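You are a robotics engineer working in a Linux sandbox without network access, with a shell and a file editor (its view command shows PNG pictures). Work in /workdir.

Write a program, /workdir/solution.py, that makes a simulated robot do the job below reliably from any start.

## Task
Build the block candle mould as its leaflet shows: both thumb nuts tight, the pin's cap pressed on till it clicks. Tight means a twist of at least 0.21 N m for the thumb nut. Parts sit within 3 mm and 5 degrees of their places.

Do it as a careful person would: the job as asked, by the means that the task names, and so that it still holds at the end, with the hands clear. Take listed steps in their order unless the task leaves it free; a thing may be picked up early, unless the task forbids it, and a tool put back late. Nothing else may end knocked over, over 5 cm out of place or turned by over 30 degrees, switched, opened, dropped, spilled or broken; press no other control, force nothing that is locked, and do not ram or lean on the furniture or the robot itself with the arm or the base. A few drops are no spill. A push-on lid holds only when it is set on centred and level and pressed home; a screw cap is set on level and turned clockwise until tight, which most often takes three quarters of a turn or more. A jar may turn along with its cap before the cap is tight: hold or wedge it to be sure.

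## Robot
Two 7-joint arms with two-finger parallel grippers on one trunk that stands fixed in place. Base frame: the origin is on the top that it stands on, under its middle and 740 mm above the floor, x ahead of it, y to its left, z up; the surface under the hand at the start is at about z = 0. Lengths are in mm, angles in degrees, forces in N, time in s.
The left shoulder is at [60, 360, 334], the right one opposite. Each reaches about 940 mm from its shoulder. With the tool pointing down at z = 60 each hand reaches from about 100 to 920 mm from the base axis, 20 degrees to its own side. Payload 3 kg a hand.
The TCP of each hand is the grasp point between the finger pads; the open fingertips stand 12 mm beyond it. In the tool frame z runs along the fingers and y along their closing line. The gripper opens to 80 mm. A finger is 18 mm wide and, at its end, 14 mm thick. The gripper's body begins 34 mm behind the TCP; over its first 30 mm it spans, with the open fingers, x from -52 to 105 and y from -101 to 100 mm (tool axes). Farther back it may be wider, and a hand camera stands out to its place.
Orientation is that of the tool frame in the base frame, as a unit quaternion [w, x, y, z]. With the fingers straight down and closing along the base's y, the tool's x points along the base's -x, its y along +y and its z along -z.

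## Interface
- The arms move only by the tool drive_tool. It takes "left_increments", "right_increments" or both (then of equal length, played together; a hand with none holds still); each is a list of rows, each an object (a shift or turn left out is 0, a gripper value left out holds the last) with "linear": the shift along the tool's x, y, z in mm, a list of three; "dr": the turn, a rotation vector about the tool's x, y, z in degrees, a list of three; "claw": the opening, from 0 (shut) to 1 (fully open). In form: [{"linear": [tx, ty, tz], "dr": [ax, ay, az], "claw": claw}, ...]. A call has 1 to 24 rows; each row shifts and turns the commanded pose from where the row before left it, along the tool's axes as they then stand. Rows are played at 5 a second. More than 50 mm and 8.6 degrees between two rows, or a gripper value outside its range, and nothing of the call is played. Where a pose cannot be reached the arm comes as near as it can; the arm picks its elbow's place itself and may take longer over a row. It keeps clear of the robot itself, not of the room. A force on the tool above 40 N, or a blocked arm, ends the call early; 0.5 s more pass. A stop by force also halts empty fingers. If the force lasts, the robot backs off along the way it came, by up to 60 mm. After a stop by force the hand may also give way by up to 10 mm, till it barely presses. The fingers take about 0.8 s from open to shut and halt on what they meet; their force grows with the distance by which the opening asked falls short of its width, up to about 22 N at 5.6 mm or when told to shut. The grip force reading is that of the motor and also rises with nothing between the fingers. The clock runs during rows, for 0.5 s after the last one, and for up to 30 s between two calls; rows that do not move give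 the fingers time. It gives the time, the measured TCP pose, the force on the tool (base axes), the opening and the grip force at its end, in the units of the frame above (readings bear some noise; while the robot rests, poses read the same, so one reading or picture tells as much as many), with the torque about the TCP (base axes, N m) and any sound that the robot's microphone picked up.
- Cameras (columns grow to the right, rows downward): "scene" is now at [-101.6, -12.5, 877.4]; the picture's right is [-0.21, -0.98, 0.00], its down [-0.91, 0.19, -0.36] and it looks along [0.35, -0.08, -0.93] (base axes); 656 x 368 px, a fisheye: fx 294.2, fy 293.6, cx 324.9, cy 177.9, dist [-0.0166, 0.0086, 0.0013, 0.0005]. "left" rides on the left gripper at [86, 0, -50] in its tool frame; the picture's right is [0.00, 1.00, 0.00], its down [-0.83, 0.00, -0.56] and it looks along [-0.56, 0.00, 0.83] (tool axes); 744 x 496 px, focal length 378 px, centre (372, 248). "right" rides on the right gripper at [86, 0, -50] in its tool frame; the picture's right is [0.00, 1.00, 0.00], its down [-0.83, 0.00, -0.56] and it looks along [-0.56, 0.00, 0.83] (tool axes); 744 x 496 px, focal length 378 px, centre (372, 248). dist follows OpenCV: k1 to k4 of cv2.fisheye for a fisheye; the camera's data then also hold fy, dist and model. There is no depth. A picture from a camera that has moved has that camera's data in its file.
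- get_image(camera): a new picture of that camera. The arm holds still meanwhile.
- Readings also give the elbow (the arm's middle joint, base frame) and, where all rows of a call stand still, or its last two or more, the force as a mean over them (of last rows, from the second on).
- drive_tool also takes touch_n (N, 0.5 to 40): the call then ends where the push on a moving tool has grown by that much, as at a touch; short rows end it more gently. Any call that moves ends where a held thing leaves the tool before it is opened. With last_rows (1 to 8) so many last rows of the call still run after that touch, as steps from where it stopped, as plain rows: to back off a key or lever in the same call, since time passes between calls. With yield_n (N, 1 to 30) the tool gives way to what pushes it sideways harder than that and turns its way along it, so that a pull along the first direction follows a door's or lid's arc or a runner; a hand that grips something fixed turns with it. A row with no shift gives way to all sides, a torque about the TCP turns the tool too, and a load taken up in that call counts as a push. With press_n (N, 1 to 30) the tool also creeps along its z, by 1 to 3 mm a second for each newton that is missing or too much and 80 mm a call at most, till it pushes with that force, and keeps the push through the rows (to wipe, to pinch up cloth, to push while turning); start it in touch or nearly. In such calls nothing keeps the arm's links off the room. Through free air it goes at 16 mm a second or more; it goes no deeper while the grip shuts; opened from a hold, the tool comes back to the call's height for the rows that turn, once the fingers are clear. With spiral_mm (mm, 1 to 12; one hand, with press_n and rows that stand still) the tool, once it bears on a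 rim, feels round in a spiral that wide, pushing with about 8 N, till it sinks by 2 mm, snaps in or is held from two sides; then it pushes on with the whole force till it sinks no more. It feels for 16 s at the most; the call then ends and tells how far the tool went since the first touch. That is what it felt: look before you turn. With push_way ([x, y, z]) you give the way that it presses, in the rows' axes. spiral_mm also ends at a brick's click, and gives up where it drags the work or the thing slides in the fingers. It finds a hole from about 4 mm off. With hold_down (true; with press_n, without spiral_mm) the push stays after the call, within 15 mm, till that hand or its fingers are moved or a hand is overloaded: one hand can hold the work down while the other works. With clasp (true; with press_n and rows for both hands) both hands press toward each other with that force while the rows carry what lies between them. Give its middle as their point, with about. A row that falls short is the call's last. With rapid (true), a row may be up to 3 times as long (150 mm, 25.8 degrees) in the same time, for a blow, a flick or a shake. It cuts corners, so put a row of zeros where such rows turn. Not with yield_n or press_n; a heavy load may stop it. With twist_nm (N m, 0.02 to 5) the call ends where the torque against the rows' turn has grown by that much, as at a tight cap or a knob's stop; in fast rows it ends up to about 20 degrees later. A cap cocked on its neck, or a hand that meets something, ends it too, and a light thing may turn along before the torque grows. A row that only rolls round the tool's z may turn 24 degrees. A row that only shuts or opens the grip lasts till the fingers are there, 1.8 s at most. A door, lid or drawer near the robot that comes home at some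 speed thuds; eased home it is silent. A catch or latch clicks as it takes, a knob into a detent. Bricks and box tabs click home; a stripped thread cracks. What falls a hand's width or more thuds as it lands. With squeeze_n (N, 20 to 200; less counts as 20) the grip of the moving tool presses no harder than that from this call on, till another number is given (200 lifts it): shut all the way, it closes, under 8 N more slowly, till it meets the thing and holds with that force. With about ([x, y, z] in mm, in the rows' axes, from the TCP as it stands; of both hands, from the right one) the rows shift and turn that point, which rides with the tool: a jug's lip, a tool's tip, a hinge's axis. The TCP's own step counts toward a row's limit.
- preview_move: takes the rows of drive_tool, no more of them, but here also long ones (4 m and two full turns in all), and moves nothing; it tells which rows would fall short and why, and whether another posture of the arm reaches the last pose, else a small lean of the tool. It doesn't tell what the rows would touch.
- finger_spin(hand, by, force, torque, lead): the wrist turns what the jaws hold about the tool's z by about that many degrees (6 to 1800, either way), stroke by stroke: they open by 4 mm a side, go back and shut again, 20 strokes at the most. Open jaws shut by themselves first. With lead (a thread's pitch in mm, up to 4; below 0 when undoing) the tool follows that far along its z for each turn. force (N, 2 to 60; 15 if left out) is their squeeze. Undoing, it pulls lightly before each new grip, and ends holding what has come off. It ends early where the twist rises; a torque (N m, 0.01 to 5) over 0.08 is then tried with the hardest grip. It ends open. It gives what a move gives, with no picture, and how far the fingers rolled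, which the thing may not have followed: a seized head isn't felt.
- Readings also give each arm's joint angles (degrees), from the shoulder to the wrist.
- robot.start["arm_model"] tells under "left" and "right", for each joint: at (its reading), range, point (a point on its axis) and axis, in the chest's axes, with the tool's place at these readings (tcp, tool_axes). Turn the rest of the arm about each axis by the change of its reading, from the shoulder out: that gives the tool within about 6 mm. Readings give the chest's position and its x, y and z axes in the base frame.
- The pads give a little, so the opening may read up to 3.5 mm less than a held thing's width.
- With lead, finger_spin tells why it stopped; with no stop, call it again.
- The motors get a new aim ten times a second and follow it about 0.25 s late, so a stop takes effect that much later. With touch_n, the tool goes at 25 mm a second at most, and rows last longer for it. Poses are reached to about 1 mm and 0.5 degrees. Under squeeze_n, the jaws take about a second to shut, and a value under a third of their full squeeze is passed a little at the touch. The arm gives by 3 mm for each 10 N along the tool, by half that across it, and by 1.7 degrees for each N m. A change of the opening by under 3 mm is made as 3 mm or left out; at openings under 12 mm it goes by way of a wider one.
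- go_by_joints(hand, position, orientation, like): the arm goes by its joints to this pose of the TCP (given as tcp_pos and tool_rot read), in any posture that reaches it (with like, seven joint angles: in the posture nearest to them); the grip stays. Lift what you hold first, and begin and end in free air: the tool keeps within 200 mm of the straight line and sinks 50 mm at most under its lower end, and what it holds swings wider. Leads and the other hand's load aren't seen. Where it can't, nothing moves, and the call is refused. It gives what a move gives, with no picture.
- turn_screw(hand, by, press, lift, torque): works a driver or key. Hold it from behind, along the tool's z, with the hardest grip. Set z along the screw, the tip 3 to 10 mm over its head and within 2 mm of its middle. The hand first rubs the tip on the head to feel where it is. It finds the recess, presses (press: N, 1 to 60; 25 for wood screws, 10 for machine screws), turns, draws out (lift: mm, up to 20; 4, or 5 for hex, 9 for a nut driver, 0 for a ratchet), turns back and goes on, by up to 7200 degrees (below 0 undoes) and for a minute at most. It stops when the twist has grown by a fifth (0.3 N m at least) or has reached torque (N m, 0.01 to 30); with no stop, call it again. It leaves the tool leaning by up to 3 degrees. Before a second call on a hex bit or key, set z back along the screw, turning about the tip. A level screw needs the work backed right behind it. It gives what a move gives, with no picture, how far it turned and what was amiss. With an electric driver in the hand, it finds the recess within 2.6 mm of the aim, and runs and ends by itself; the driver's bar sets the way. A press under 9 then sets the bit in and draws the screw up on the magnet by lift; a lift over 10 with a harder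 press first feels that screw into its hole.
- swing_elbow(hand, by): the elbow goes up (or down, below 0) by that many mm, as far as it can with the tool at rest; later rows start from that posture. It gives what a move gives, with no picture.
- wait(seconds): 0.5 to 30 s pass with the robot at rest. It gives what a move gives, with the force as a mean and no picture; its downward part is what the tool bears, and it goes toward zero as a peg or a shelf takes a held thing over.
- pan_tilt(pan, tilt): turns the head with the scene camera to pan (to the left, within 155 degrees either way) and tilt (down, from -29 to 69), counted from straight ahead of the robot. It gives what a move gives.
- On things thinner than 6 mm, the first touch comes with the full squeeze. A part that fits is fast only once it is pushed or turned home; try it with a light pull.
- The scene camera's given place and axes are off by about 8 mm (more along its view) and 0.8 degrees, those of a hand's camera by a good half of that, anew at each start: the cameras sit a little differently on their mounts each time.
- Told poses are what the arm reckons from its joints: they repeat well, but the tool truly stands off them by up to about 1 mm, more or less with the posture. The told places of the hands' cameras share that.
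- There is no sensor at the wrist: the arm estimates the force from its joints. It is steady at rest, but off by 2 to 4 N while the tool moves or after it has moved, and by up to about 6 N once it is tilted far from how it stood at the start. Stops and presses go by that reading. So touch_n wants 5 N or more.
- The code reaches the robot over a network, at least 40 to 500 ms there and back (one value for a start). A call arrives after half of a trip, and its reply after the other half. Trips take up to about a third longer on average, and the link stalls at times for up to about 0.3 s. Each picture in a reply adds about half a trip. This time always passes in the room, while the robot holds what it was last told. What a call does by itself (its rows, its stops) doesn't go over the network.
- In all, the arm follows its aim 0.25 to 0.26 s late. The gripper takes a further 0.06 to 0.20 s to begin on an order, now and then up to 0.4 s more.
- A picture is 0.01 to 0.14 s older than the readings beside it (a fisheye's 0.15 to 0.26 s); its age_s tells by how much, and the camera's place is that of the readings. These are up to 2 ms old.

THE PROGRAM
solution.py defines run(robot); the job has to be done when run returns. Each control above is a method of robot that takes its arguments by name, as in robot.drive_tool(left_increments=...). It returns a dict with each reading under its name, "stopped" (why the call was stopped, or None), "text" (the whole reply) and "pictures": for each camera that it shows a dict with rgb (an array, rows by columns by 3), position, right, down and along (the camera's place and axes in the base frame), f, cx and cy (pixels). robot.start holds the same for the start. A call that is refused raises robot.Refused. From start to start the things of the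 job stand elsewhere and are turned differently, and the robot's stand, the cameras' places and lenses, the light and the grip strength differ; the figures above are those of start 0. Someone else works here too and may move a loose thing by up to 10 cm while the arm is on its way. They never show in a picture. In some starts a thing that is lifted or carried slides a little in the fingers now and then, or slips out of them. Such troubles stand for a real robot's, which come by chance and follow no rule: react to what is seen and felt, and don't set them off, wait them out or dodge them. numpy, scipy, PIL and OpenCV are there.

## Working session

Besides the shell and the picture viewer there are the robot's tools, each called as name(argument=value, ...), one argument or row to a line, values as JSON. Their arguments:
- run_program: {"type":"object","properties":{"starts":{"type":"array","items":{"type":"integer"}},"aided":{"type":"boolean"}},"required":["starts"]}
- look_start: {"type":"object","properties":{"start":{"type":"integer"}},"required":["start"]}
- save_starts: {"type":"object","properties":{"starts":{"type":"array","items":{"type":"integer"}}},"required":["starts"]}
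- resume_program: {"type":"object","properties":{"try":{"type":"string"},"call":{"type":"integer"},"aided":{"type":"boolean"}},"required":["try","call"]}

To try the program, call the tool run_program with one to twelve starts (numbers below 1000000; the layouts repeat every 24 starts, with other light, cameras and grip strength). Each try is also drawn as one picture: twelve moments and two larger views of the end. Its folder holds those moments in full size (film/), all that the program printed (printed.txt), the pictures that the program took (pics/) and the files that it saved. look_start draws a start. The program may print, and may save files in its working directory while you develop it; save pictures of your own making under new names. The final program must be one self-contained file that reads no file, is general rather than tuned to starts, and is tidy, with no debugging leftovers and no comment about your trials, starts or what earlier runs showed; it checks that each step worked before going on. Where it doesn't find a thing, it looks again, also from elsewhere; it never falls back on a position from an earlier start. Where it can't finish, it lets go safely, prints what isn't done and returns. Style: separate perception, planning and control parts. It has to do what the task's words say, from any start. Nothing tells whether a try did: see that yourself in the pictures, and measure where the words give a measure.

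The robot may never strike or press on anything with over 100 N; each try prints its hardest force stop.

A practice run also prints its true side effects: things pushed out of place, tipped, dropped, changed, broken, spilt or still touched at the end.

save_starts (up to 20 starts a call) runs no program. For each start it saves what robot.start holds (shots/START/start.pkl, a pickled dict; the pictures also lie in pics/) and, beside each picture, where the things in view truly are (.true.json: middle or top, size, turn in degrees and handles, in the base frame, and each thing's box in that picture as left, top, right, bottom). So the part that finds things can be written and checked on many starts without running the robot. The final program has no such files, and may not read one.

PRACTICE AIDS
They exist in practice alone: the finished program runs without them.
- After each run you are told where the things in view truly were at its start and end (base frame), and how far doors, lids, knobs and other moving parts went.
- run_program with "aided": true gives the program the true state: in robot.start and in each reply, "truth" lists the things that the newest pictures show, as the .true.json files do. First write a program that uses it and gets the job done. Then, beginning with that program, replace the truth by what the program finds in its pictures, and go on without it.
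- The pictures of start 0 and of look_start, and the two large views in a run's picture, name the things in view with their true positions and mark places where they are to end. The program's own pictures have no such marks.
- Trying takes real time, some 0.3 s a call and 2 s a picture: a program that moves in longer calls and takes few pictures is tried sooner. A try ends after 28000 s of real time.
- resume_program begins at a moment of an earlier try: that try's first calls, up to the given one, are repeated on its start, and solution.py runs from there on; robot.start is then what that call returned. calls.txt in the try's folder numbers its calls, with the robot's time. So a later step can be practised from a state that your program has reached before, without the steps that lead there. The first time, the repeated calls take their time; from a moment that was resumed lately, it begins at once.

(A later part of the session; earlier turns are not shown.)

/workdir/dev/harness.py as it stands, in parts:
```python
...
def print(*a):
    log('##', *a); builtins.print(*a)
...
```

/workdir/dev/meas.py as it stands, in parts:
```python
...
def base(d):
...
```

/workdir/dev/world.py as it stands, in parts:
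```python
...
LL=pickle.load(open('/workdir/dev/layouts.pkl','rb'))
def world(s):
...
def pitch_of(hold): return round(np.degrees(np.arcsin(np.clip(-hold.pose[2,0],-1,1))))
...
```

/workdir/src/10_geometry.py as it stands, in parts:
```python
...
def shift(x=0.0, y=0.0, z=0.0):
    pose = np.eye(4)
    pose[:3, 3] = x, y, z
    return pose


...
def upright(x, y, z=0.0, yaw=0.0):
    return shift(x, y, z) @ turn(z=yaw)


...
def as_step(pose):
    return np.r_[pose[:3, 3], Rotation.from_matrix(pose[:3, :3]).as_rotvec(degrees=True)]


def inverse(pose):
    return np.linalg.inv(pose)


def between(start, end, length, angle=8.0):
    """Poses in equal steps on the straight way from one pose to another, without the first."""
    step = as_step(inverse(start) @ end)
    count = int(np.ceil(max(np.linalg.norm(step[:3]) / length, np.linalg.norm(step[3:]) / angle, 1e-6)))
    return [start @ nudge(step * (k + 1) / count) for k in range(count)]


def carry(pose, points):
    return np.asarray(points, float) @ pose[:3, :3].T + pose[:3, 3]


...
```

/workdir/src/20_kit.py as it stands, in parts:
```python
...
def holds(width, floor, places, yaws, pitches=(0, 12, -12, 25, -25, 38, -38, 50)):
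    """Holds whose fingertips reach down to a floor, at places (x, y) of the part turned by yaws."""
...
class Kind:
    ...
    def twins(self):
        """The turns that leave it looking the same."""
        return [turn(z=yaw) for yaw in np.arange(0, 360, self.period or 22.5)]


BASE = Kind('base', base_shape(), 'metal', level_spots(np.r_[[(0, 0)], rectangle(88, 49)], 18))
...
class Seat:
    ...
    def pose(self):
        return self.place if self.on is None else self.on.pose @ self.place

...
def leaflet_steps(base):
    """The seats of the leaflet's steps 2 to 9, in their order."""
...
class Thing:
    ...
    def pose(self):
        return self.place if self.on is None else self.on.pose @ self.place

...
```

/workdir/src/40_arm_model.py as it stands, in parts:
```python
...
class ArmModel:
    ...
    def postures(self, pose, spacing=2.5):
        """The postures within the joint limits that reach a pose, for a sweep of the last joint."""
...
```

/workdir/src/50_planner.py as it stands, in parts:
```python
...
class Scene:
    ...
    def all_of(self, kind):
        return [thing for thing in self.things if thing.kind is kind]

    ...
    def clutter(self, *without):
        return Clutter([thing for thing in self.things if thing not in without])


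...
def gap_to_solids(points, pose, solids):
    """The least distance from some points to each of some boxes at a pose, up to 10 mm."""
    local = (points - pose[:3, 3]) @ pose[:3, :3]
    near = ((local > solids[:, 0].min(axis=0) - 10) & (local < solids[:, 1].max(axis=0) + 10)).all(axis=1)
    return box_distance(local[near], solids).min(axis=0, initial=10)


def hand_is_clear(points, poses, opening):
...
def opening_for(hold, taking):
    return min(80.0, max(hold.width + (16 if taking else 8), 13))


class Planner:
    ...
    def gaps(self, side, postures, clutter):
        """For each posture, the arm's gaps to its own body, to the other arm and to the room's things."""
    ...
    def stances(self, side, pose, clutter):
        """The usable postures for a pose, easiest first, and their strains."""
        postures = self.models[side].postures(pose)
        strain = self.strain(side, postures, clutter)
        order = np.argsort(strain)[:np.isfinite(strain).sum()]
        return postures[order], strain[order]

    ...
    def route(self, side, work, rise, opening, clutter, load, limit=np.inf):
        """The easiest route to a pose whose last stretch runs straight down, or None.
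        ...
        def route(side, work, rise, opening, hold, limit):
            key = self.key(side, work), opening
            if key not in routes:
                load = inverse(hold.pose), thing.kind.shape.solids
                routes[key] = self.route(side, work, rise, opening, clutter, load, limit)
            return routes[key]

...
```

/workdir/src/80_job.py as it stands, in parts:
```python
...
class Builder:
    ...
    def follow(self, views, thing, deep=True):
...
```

```bash
cd /workdir && export OMP_NUM_THREADS=1 && cat > tmp/d.py <<'EOF'
exec(open('/workdir/dev/world.py').read())
def why(P,side,work,rise,opening,clutter,load):
    near=clutter.near(work,300)
    if not hand_is_clear(near,[work],opening): return 'hand'
    po=P.models[side].postures(work)
    if not len(po): return 'ik'
    st,strain=P.stances(side,work,clutter)
    if not len(st): return 'strain%s'%P.gaps(side,po,clutter).max(0).round()
    if not hand_is_clear(near,between(work,shift(z=rise)@work,12),opening): return 'rise'
    r=P.route(side,work,rise,opening,clutter,load)
    return 'route' if r is None else 'ok%.0f'%r.cost
from collections import Counter
for s,k in ((1,2),(4,3),(3,14)):
    S,P=world(s); base=S.all_of(BASE)[0]; steps=leaflet_steps(base)
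    for seat in steps[:k]:
        th=[x for x in S.all_of(seat.kind) if x.on is not base][0]; th.place,th.on=seat.place,base
    seat=steps[k]; th=[x for x in S.all_of(seat.kind) if x.on is not base][0]; cl=S.clutter(th)
    for side in('right','left'):
        f=Counter();b=Counter()
        for h in th.kind.holds:
            load=(inverse(h.pose),th.kind.shape.solids)
            f[pitch_of(h),why(P,side,th.pose@h.pose,20,opening_for(h,True),cl,load)]+=1
            if h.pose[0,1]**2<1e-6 or k<9:
              for tw in th.kind.twins[::1 if k<9 else 4]: b[pitch_of(h),why(P,side,seat.pose@tw@h.pose,seat.depth+22,opening_for(h,False),cl,load)]+=1
        print(s,side,'fetch',sorted(f.items())); print('   bring',sorted(b.items()))
EOF
python3 tmp/d.py
```

```text
1 right fetch [((-50, 'hand'), 3), ((-50, 'ok0'), 1), ((-38, 'hand'), 2), ((-38, 'ok0'), 1), ((-38, 'ok2'), 1), ((-25, 'ok0'), 2), ((-25, 'ok1'), 2), ((-12, 'ok0'), 2), ((-12, 'ok1'), 2), ((0, 'ok1'), 4), ((12, 'ok0'), 1), ((12, 'ok1'), 3), ((25, 'hand'), 1), ((25, 'ok0'), 1), ((25, 'ok1'), 2), ((38, 'hand'), 1), ((38, 'ok0'), 1), ((38, 'ok1'), 2)]
   bring [((-50, 'hand'), 12), ((-50, 'route'), 4), ((-38, 'hand'), 12), ((-38, 'route'), 4), ((-25, 'hand'), 12), ((-25, 'route'), 4), ((-12, 'hand'), 8), ((-12, 'route'), 8), ((0, 'route'), 16), ((12, 'hand'), 8), ((12, 'route'), 8), ((25, 'hand'), 12), ((25, 'route'), 4), ((38, 'hand'), 12), ((38, 'route'), 4)]
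1 left fetch [((-50, 'hand'), 3), ((-50, 'ok1'), 1), ((-38, 'hand'), 2), ((-38, 'ok0'), 1), ((-38, 'ok1'), 1), ((-25, 'ok0'), 3), ((-25, 'ok1'), 1), ((-12, 'ok0'), 4), ((0, 'ok0'), 4), ((12, 'ok0'), 4), ((25, 'hand'), 1), ((25, 'ok0'), 3), ((38, 'hand'), 1), ((38, 'ok0'), 3)]
   bring [((-50, 'hand'), 12), ((-50, 'ik'), 4), ((-38, 'hand'), 12), ((-38, 'ik'), 4), ((-25, 'hand'), 12), ((-25, 'ik'), 4), ((-12, 'hand'), 8), ((-12, 'ik'), 4), ((-12, 'route'), 4), ((0, 'ik'), 16), ((12, 'hand'), 8), ((12, 'ik'), 4), ((12, 'route'), 4), ((25, 'hand'), 12), ((25, 'ik'), 4), ((38, 'hand'), 12), ((38, 'ik'), 4)]
4 right fetch [((-50, 'hand'), 3), ((-50, 'ok5'), 1), ((-38, 'hand'), 1), ((-38, 'ok0'), 1), ((-38, 'route'), 2), ((-25, 'ok0'), 1), ((-25, 'ok1'), 1), ((-25, 'route'), 2), ((-12, 'ok1'), 2), ((-12, 'ok5'), 1), ((-12, 'route'), 1), ((0, 'ok1'), 4), ((12, 'hand'), 1), ((12, 'ok1'), 2), ((12, 'ok5'), 1), ((25, 'hand'), 2), ((25, 'ok0'), 1), ((25, 'ok1'), 1), ((38, 'hand'), 2), ((38, 'ok0'), 1), ((38, 'ok1'), 1)]
   bring [((-50, 'hand'), 12), ((-50, 'ik'), 4), ((-38, 'hand'), 12), ((-38, 'ik'), 4), ((-25, 'hand'), 12), ((-25, 'route'), 4), ((-12, 'hand'), 8), ((-12, 'route'), 4), ((-12, 'strain[ 87. 481.  94.]'), 4), ((0, 'route'), 16), ((12, 'hand'), 8), ((12, 'route'), 4), ((12, 'strain[ 45. 481.  94.]'), 4), ((25, 'hand'), 12), ((25, 'route'), 4), ((38, 'hand'), 12), ((38, 'ik'), 4)]
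4 left fetch [((-50, 'hand'), 3), ((-50, 'route'), 1), ((-38, 'hand'), 1), ((-38, 'ok0'), 1), ((-38, 'ok1'), 1), ((-38, 'ok5'), 1), ((-25, 'ok0'), 3), ((-25, 'ok1'), 1), ((-12, 'ok0'), 4), ((0, 'ok0'), 4), ((12, 'hand'), 1), ((12, 'ok0'), 3), ((25, 'hand'), 2), ((25, 'ok0'), 2), ((38, 'hand'), 2), ((38, 'ok0'), 2)]
   bring [((-50, 'hand'), 12), ((-50, 'strain[151. -38.  94.]'), 4), ((-38, 'hand'), 12), ((-38, 'strain[149.  -9.  94.]'), 4), ((-25, 'hand'), 12), ((-25, 'strain[143.   1.  94.]'), 4), ((-12, 'hand'), 8), ((-12, 'ik'), 8), ((0, 'ik'), 16), ((12, 'hand'), 8), ((12, 'ik'), 8), ((25, 'hand'), 12), ((25, 'strain[143.   1.  94.]'), 4), ((38, 'hand'), 12), ((38, 'strain[149.  -9.  94.]'), 4)]
3 right fetch [((-50, 'hand'), 16), ((-38, 'hand'), 16), ((-25, 'hand'), 16), ((-12, 'hand'), 16), ((0, 'hand'), 16), ((12, 'hand'), 16), ((25, 'hand'), 16), ((38, 'hand'), 16)]
   bring [((-50, 'hand'), 4), ((-50, 'ok0'), 2), ((-50, 'ok1'), 2), ((-38, 'ok0'), 4), ((-38, 'ok1'), 4), ((-25, 'ok0'), 4), ((-25, 'ok1'), 4), ((-12, 'ok0'), 4), ((-12, 'ok1'), 4), ((0, 'ok0'), 8), ((12, 'ok0'), 2), ((12, 'ok1'), 6), ((25, 'ok0'), 2), ((25, 'ok1'), 6), ((38, 'hand'), 4), ((38, 'ok0'), 2), ((38, 'ok2'), 2)]
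3 left fetch [((-50, 'hand'), 16), ((-38, 'hand'), 16), ((-25, 'hand'), 16), ((-12, 'hand'), 16), ((0, 'hand'), 16), ((12, 'hand'), 16), ((25, 'hand'), 16), ((38, 'hand'), 16)]
   bring [((-50, 'hand'), 4), ((-50, 'ok0'), 2), ((-50, 'ok1'), 2), ((-38, 'ok0'), 6), ((-38, 'ok1'), 2), ((-25, 'ok0'), 6), ((-25, 'ok1'), 2), ((-12, 'ok0'), 6), ((-12, 'ok1'), 2), ((0, 'ok0'), 6), ((0, 'ok1'), 2), ((12, 'ok0'), 6), ((12, 'ok1'), 2), ((25, 'ok0'), 8), ((38, 'hand'), 4), ((38, 'ok0'), 2), ((38, 'ok1'), 2)]
```

```bash
cd /workdir && export OMP_NUM_THREADS=1 && cat > tmp/d.py <<'EOF'
exec(open('/workdir/dev/world.py').read())
S,P=world(1); base=S.all_of(BASE)[0]; steps=leaflet_steps(base); k=2
for seat in steps[:k]:
    th=[x for x in S.all_of(seat.kind) if x.on is not base][0]; th.place,th.on=seat.place,base
seat=steps[k]; th=[x for x in S.all_of(seat.kind) if x.on is not base][0]; cl=S.clutter(th); m=P.models['right']
print(as_step(base.pose),seat.pose[:3,3])
h=th.kind.holds[0]
for tw in th.kind.twins:
    work=seat.pose@tw@h.pose; st,strain=P.stances('right',work,cl); print(len(st),strain[:3],st[0])
    way=between(work,shift(z=230)@work,23); ch=m.follow(st[:1],way)[:,0]
    print(ch[::3].round(), P.strain('right',ch,cl))
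    near=cl.near(work,300); print([hand_is_clear(near,[p],26) for p in way],[gap_to_solids(near,p@inverse(h.pose),th.kind.shape.solids).min().round(1) for p in way])
EOF
python3 tmp/d.py
```

```text
[ 382. -413.    0.    0.    0.  -43.] [ 331.12 -414.78    7.  ]
79 [1.98 1.99 2.01] [  30.65   15.61  -50.45  148.81 -149.49  -24.13 -184.  ]
[[  39.   12.  -57.  148. -157.  -27. -176.]
 [  nan   nan   nan   nan   nan   nan   nan]
 [  nan   nan   nan   nan   nan   nan   nan]
 [  nan   nan   nan   nan   nan   nan   nan]] [4.03  inf  inf  inf  inf  inf  inf  inf  inf  inf]
[True, True, True, True, True, True, True, True, True, True] [np.float64(5.7), np.float64(10.0), np.float64(10.0), np.float64(10.0), np.float64(10.0), np.float64(10.0), np.float64(10.0), np.float64(10.0), np.float64(10.0), np.float64(10.0)]
75 [1.98 2.01 2.04] [  30.65   15.61  -50.45  148.81 -149.49  -24.13   86.  ]
[[  39.   12.  -57.  148. -157.  -27.   94.]
 [  nan   nan   nan   nan   nan   nan   nan]
 [  nan   nan   nan   nan   nan   nan   nan]
 [  nan   nan   nan   nan   nan   nan   nan]] [4.03  inf  inf  inf  inf  inf  inf  inf  inf  inf]
[True, True, True, True, True, True, True, True, True, True] [np.float64(5.7), np.float64(10.0), np.float64(10.0), np.float64(10.0), np.float64(10.0), np.float64(10.0), np.float64(10.0), np.float64(10.0), np.float64(10.0), np.float64(10.0)]
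83 [1.98 1.99 2.01] [  30.65   15.61  -50.45  148.81 -149.49  -24.13   -4.  ]
[[  39.   12.  -57.  148. -157.  -27.    4.]
 [  nan   nan   nan   nan   nan   nan   nan]
 [  nan   nan   nan   nan   nan   nan   nan]
 [  nan   nan   nan   nan   nan   nan   nan]] [4.03  inf  inf  inf  inf  inf  inf  inf  inf  inf]
[True, True, True, True, True, True, True, True, True, True] [np.float64(5.7), np.float64(10.0), np.float64(10.0), np.float64(10.0), np.float64(10.0), np.float64(10.0), np.float64(10.0), np.float64(10.0), np.float64(10.0), np.float64(10.0)]
83 [1.98 1.99 2.01] [  30.65   15.61  -50.45  148.81 -149.49  -24.13  -94.  ]
[[  39.   12.  -57.  148. -157.  -27.  -86.]
 [  nan   nan   nan   nan   nan   nan   nan]
 [  nan   nan   nan   nan   nan   nan   nan]
 [  nan   nan   nan   nan   nan   nan   nan]] [4.03  inf  inf  inf  inf  inf  inf  inf  inf  inf]
[True, True, True, True, True, True, True, True, True, True] [np.float64(5.7), np.float64(10.0), np.float64(10.0), np.float64(10.0), np.float64(10.0), np.float64(10.0), np.float64(10.0), np.float64(10.0), np.float64(10.0), np.float64(10.0)]
```

```bash
cd /workdir && export OMP_NUM_THREADS=1 && grep -n "track.*nut" runs/023_start2/log.txt | head -12; python3 dev/ev.py 023 5 50 1 2 3 4 6 9
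```

```text
8:   track 0 nut [436] d [-0.34 -0.56 -0.01  0.   -0.    0.  ] z 0.3 sup 1.0 5
11:   track 1 nut [438] d [-0.09  0.03  0.02 -0.   -0.   -0.  ] z 0.3 sup 0.64 14
14:   track 2 nut [440] d [ 0.04  0.41  1.53  0.    0.01 -0.  ] z 1.9 sup 0.82 72
21:   track 3 nut [445] d [0.07 0.39 0.31 0.01 0.   0.  ] z 316.0 sup 0.85 47
22:   track 4 nut [445] d [-0.07  0.08  0.55 -0.03  0.05 -0.  ] z 316.2 sup 0.87 47
27:   track 6 nut [448] d [0.06 0.43 0.29 0.01 0.01 0.  ] z 202.0 sup 0.83 47
28:   track 7 nut [448] d [-0.06  0.01  0.59 -0.1   0.06  0.  ] z 202.3 sup 0.89 47
32:   track 9 nut [450] d [ 0.02  0.35  0.33 -0.02 -0.07  0.  ] z 159.5 sup 0.79 47
33:   track 10 nut [450] d [-0.17 -0.22  0.75 -0.1  -0.01  0.  ] z 159.9 sup 0.83 47
37:   track 12 nut [452] d [ 0.03  0.43  0.3  -0.   -0.01  0.  ] z 146.6 sup 0.77 47
38:   track 13 nut [452] d [-0.06  0.2   0.49 -0.   -0.   -0.  ] z 146.8 sup 0.81 47
```

View /workdir/tmp/m.png

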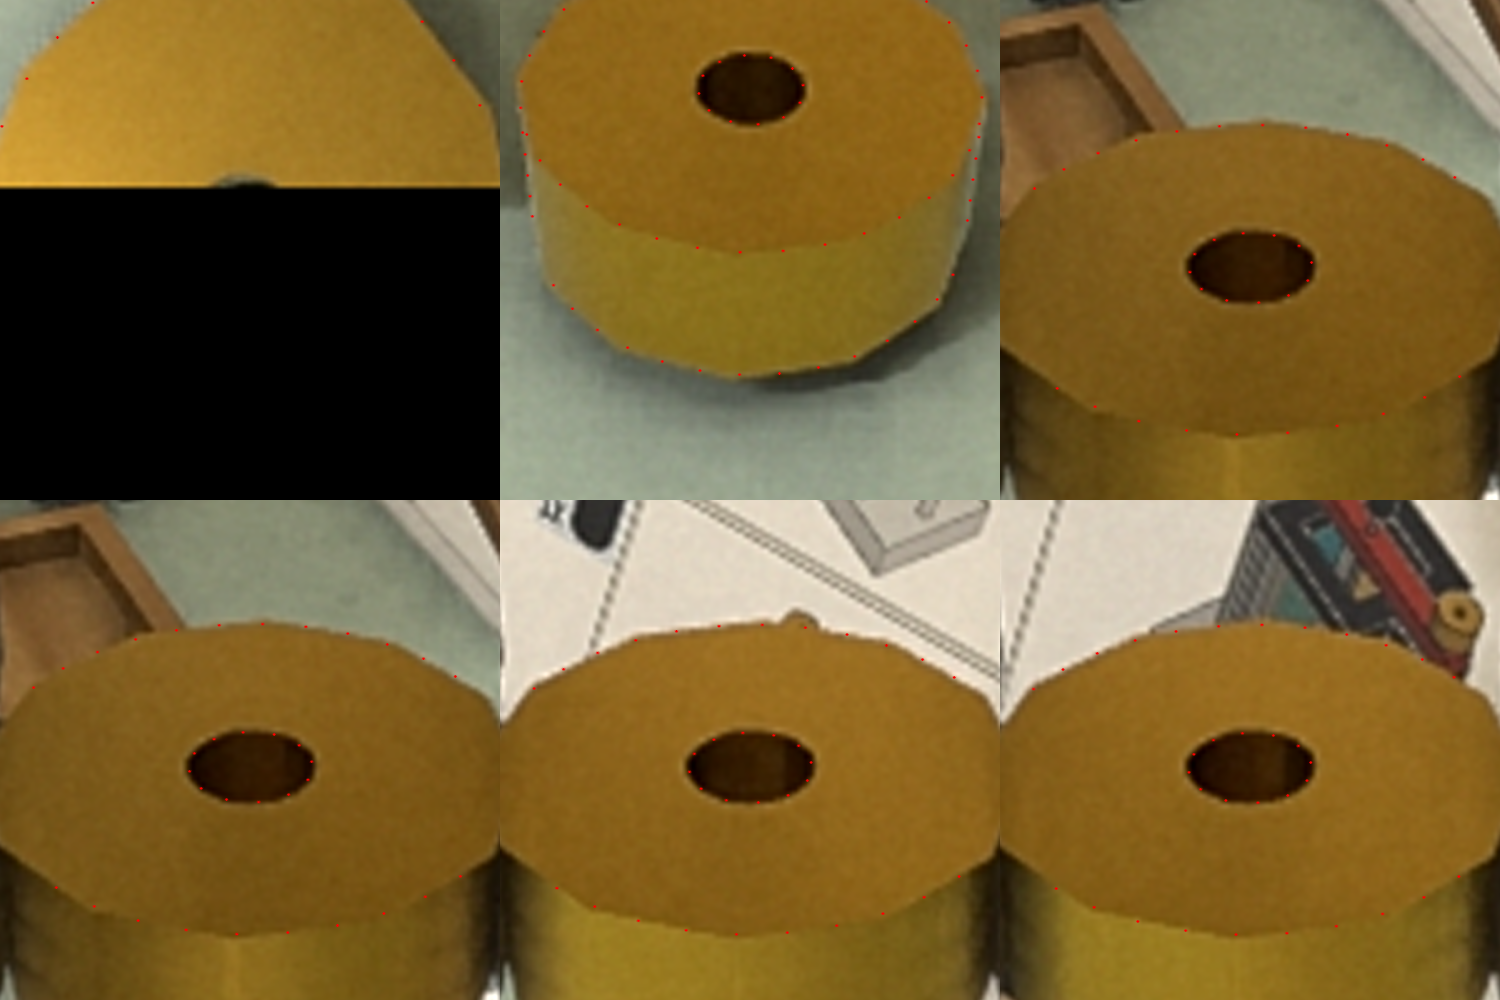

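```bash
cd /workdir && export OMP_NUM_THREADS=1 && cat > tmp/d.py <<'EOF'
exec(open('/workdir/dev/world.py').read())
print(LL[2].keys())
for s in range(0,24,3):
    L=LL[s]; r=[k for k in L if 'rest' in k][0]; e=L['top frame'][0]; F=upright(*e[:2],0,e[3])
    print(s,[(carry(inverse(F),np.array(L[k][0][:3])).round(),L[k][0][3]-e[3]) for k in (r,'centring bar')])
T=json.load(open(glob.glob('/workdir/shots/1/pics/*scene.true.json')[0]))['things']
for t in T:
    if any(w in t['name'] for w in('candle','rest','puzzle','box','tray')): print(t)
EOF
python3 tmp/d.py; cat tmp/v.py | head -5; cp -r src tmp/src_old
```

```text
dict_keys(['mould base', 'mould pad', 'corner post', 'fluted mould wall', 'smooth mould wall', 'top frame', 'centring bar', 'thumb nut', 'mould leaflet', 'wick pin', 'pin cap', 'frame rest'])
exec(open('/workdir/dev/env.py').read())
ims=[]
for n in ['03_leaf','06_leaf','09_base','10_pad','11_nut','15_posts']:
    r=pickle.load(open(f'runs/004_start0/snap_{n}.pkl','rb')); p=list(r['pictures'].values())[0]
    ims.append(np.ascontiguousarray(p['rgb'][::-1,::-1,::-1]))Traceback (most recent call last):
  File "/workdir/tmp/d.py", line 4, in <module>
    L=LL[s]; r=[k for k in L if 'rest' in k][0]; e=L['top frame'][0]; F=upright(*e[:2],0,e[3])
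               ~~~~~~~~~~~~~~~~~~~~~~~~~~~~~^^^
IndexError: list index out of range
```

```bash
cd /workdir && export OMP_NUM_THREADS=1 && sed -i "s/r=\[k for k in L if 'rest' in k\]\[0\]/r='frame rest' if 'frame rest' in L else 'top frame'/" tmp/d.py && python3 tmp/d.py
```

```text
dict_keys(['mould base', 'mould pad', 'corner post', 'fluted mould wall', 'smooth mould wall', 'top frame', 'centring bar', 'thumb nut', 'mould leaflet', 'wick pin', 'pin cap', 'frame rest'])
0 [(array([ 0.,  0., 17.]), 0.0), (array([  0., -87.,  16.]), 0.0)]
3 [(array([ 0.,  0., 17.]), 0.0), (array([  1., -88.,  16.]), 0.0)]
6 [(array([ 0.,  0., 17.]), 0.0), (array([ -0., -88.,  16.]), 0.0)]
9 [(array([ -0., -25.,   6.]), 0.0), (array([  0., -87.,  16.]), 0.0)]
12 [(array([  1., -26.,   6.]), 0.0), (array([  0., -88.,  16.]), 0.0)]
15 [(array([ -0., -26.,   6.]), 0.0), (array([  0., -88.,  16.]), 0.0)]
18 [(array([-0.,  0., 17.]), 0.0), (array([ -0., -88.,  16.]), 0.0)]
21 [(array([  0., -26.,   6.]), 0.0), (array([  1., -87.,  16.]), 0.0)]
{'name': 'white interlocking candle', 'centre': [405.0, -52.0, 17.0], 'size': [46.0, 35.0, 34.0], 'yaw': -85.0, 'tilt': 0, 'foot_top_z': [0.0, 34.0], 'box': [171, 214, 189, 233]}
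{'name': 'frame rest', 'centre': [384.0, -629.0, 6.0], 'size': [84.0, 150.0, 12.0], 'yaw': -88.0, 'tilt': 0, 'foot_top_z': [0.0, 12.0], 'box': [255, 88, 288, 115]}
{'name': 'brown interlocking candle', 'centre': [405.0, 40.0, 17.0], 'size': [35.0, 35.0, 34.0], 'yaw': -96.0, 'tilt': 0, 'foot_top_z': [0.0, 34.0], 'box': [158, 237, 176, 254]}
```

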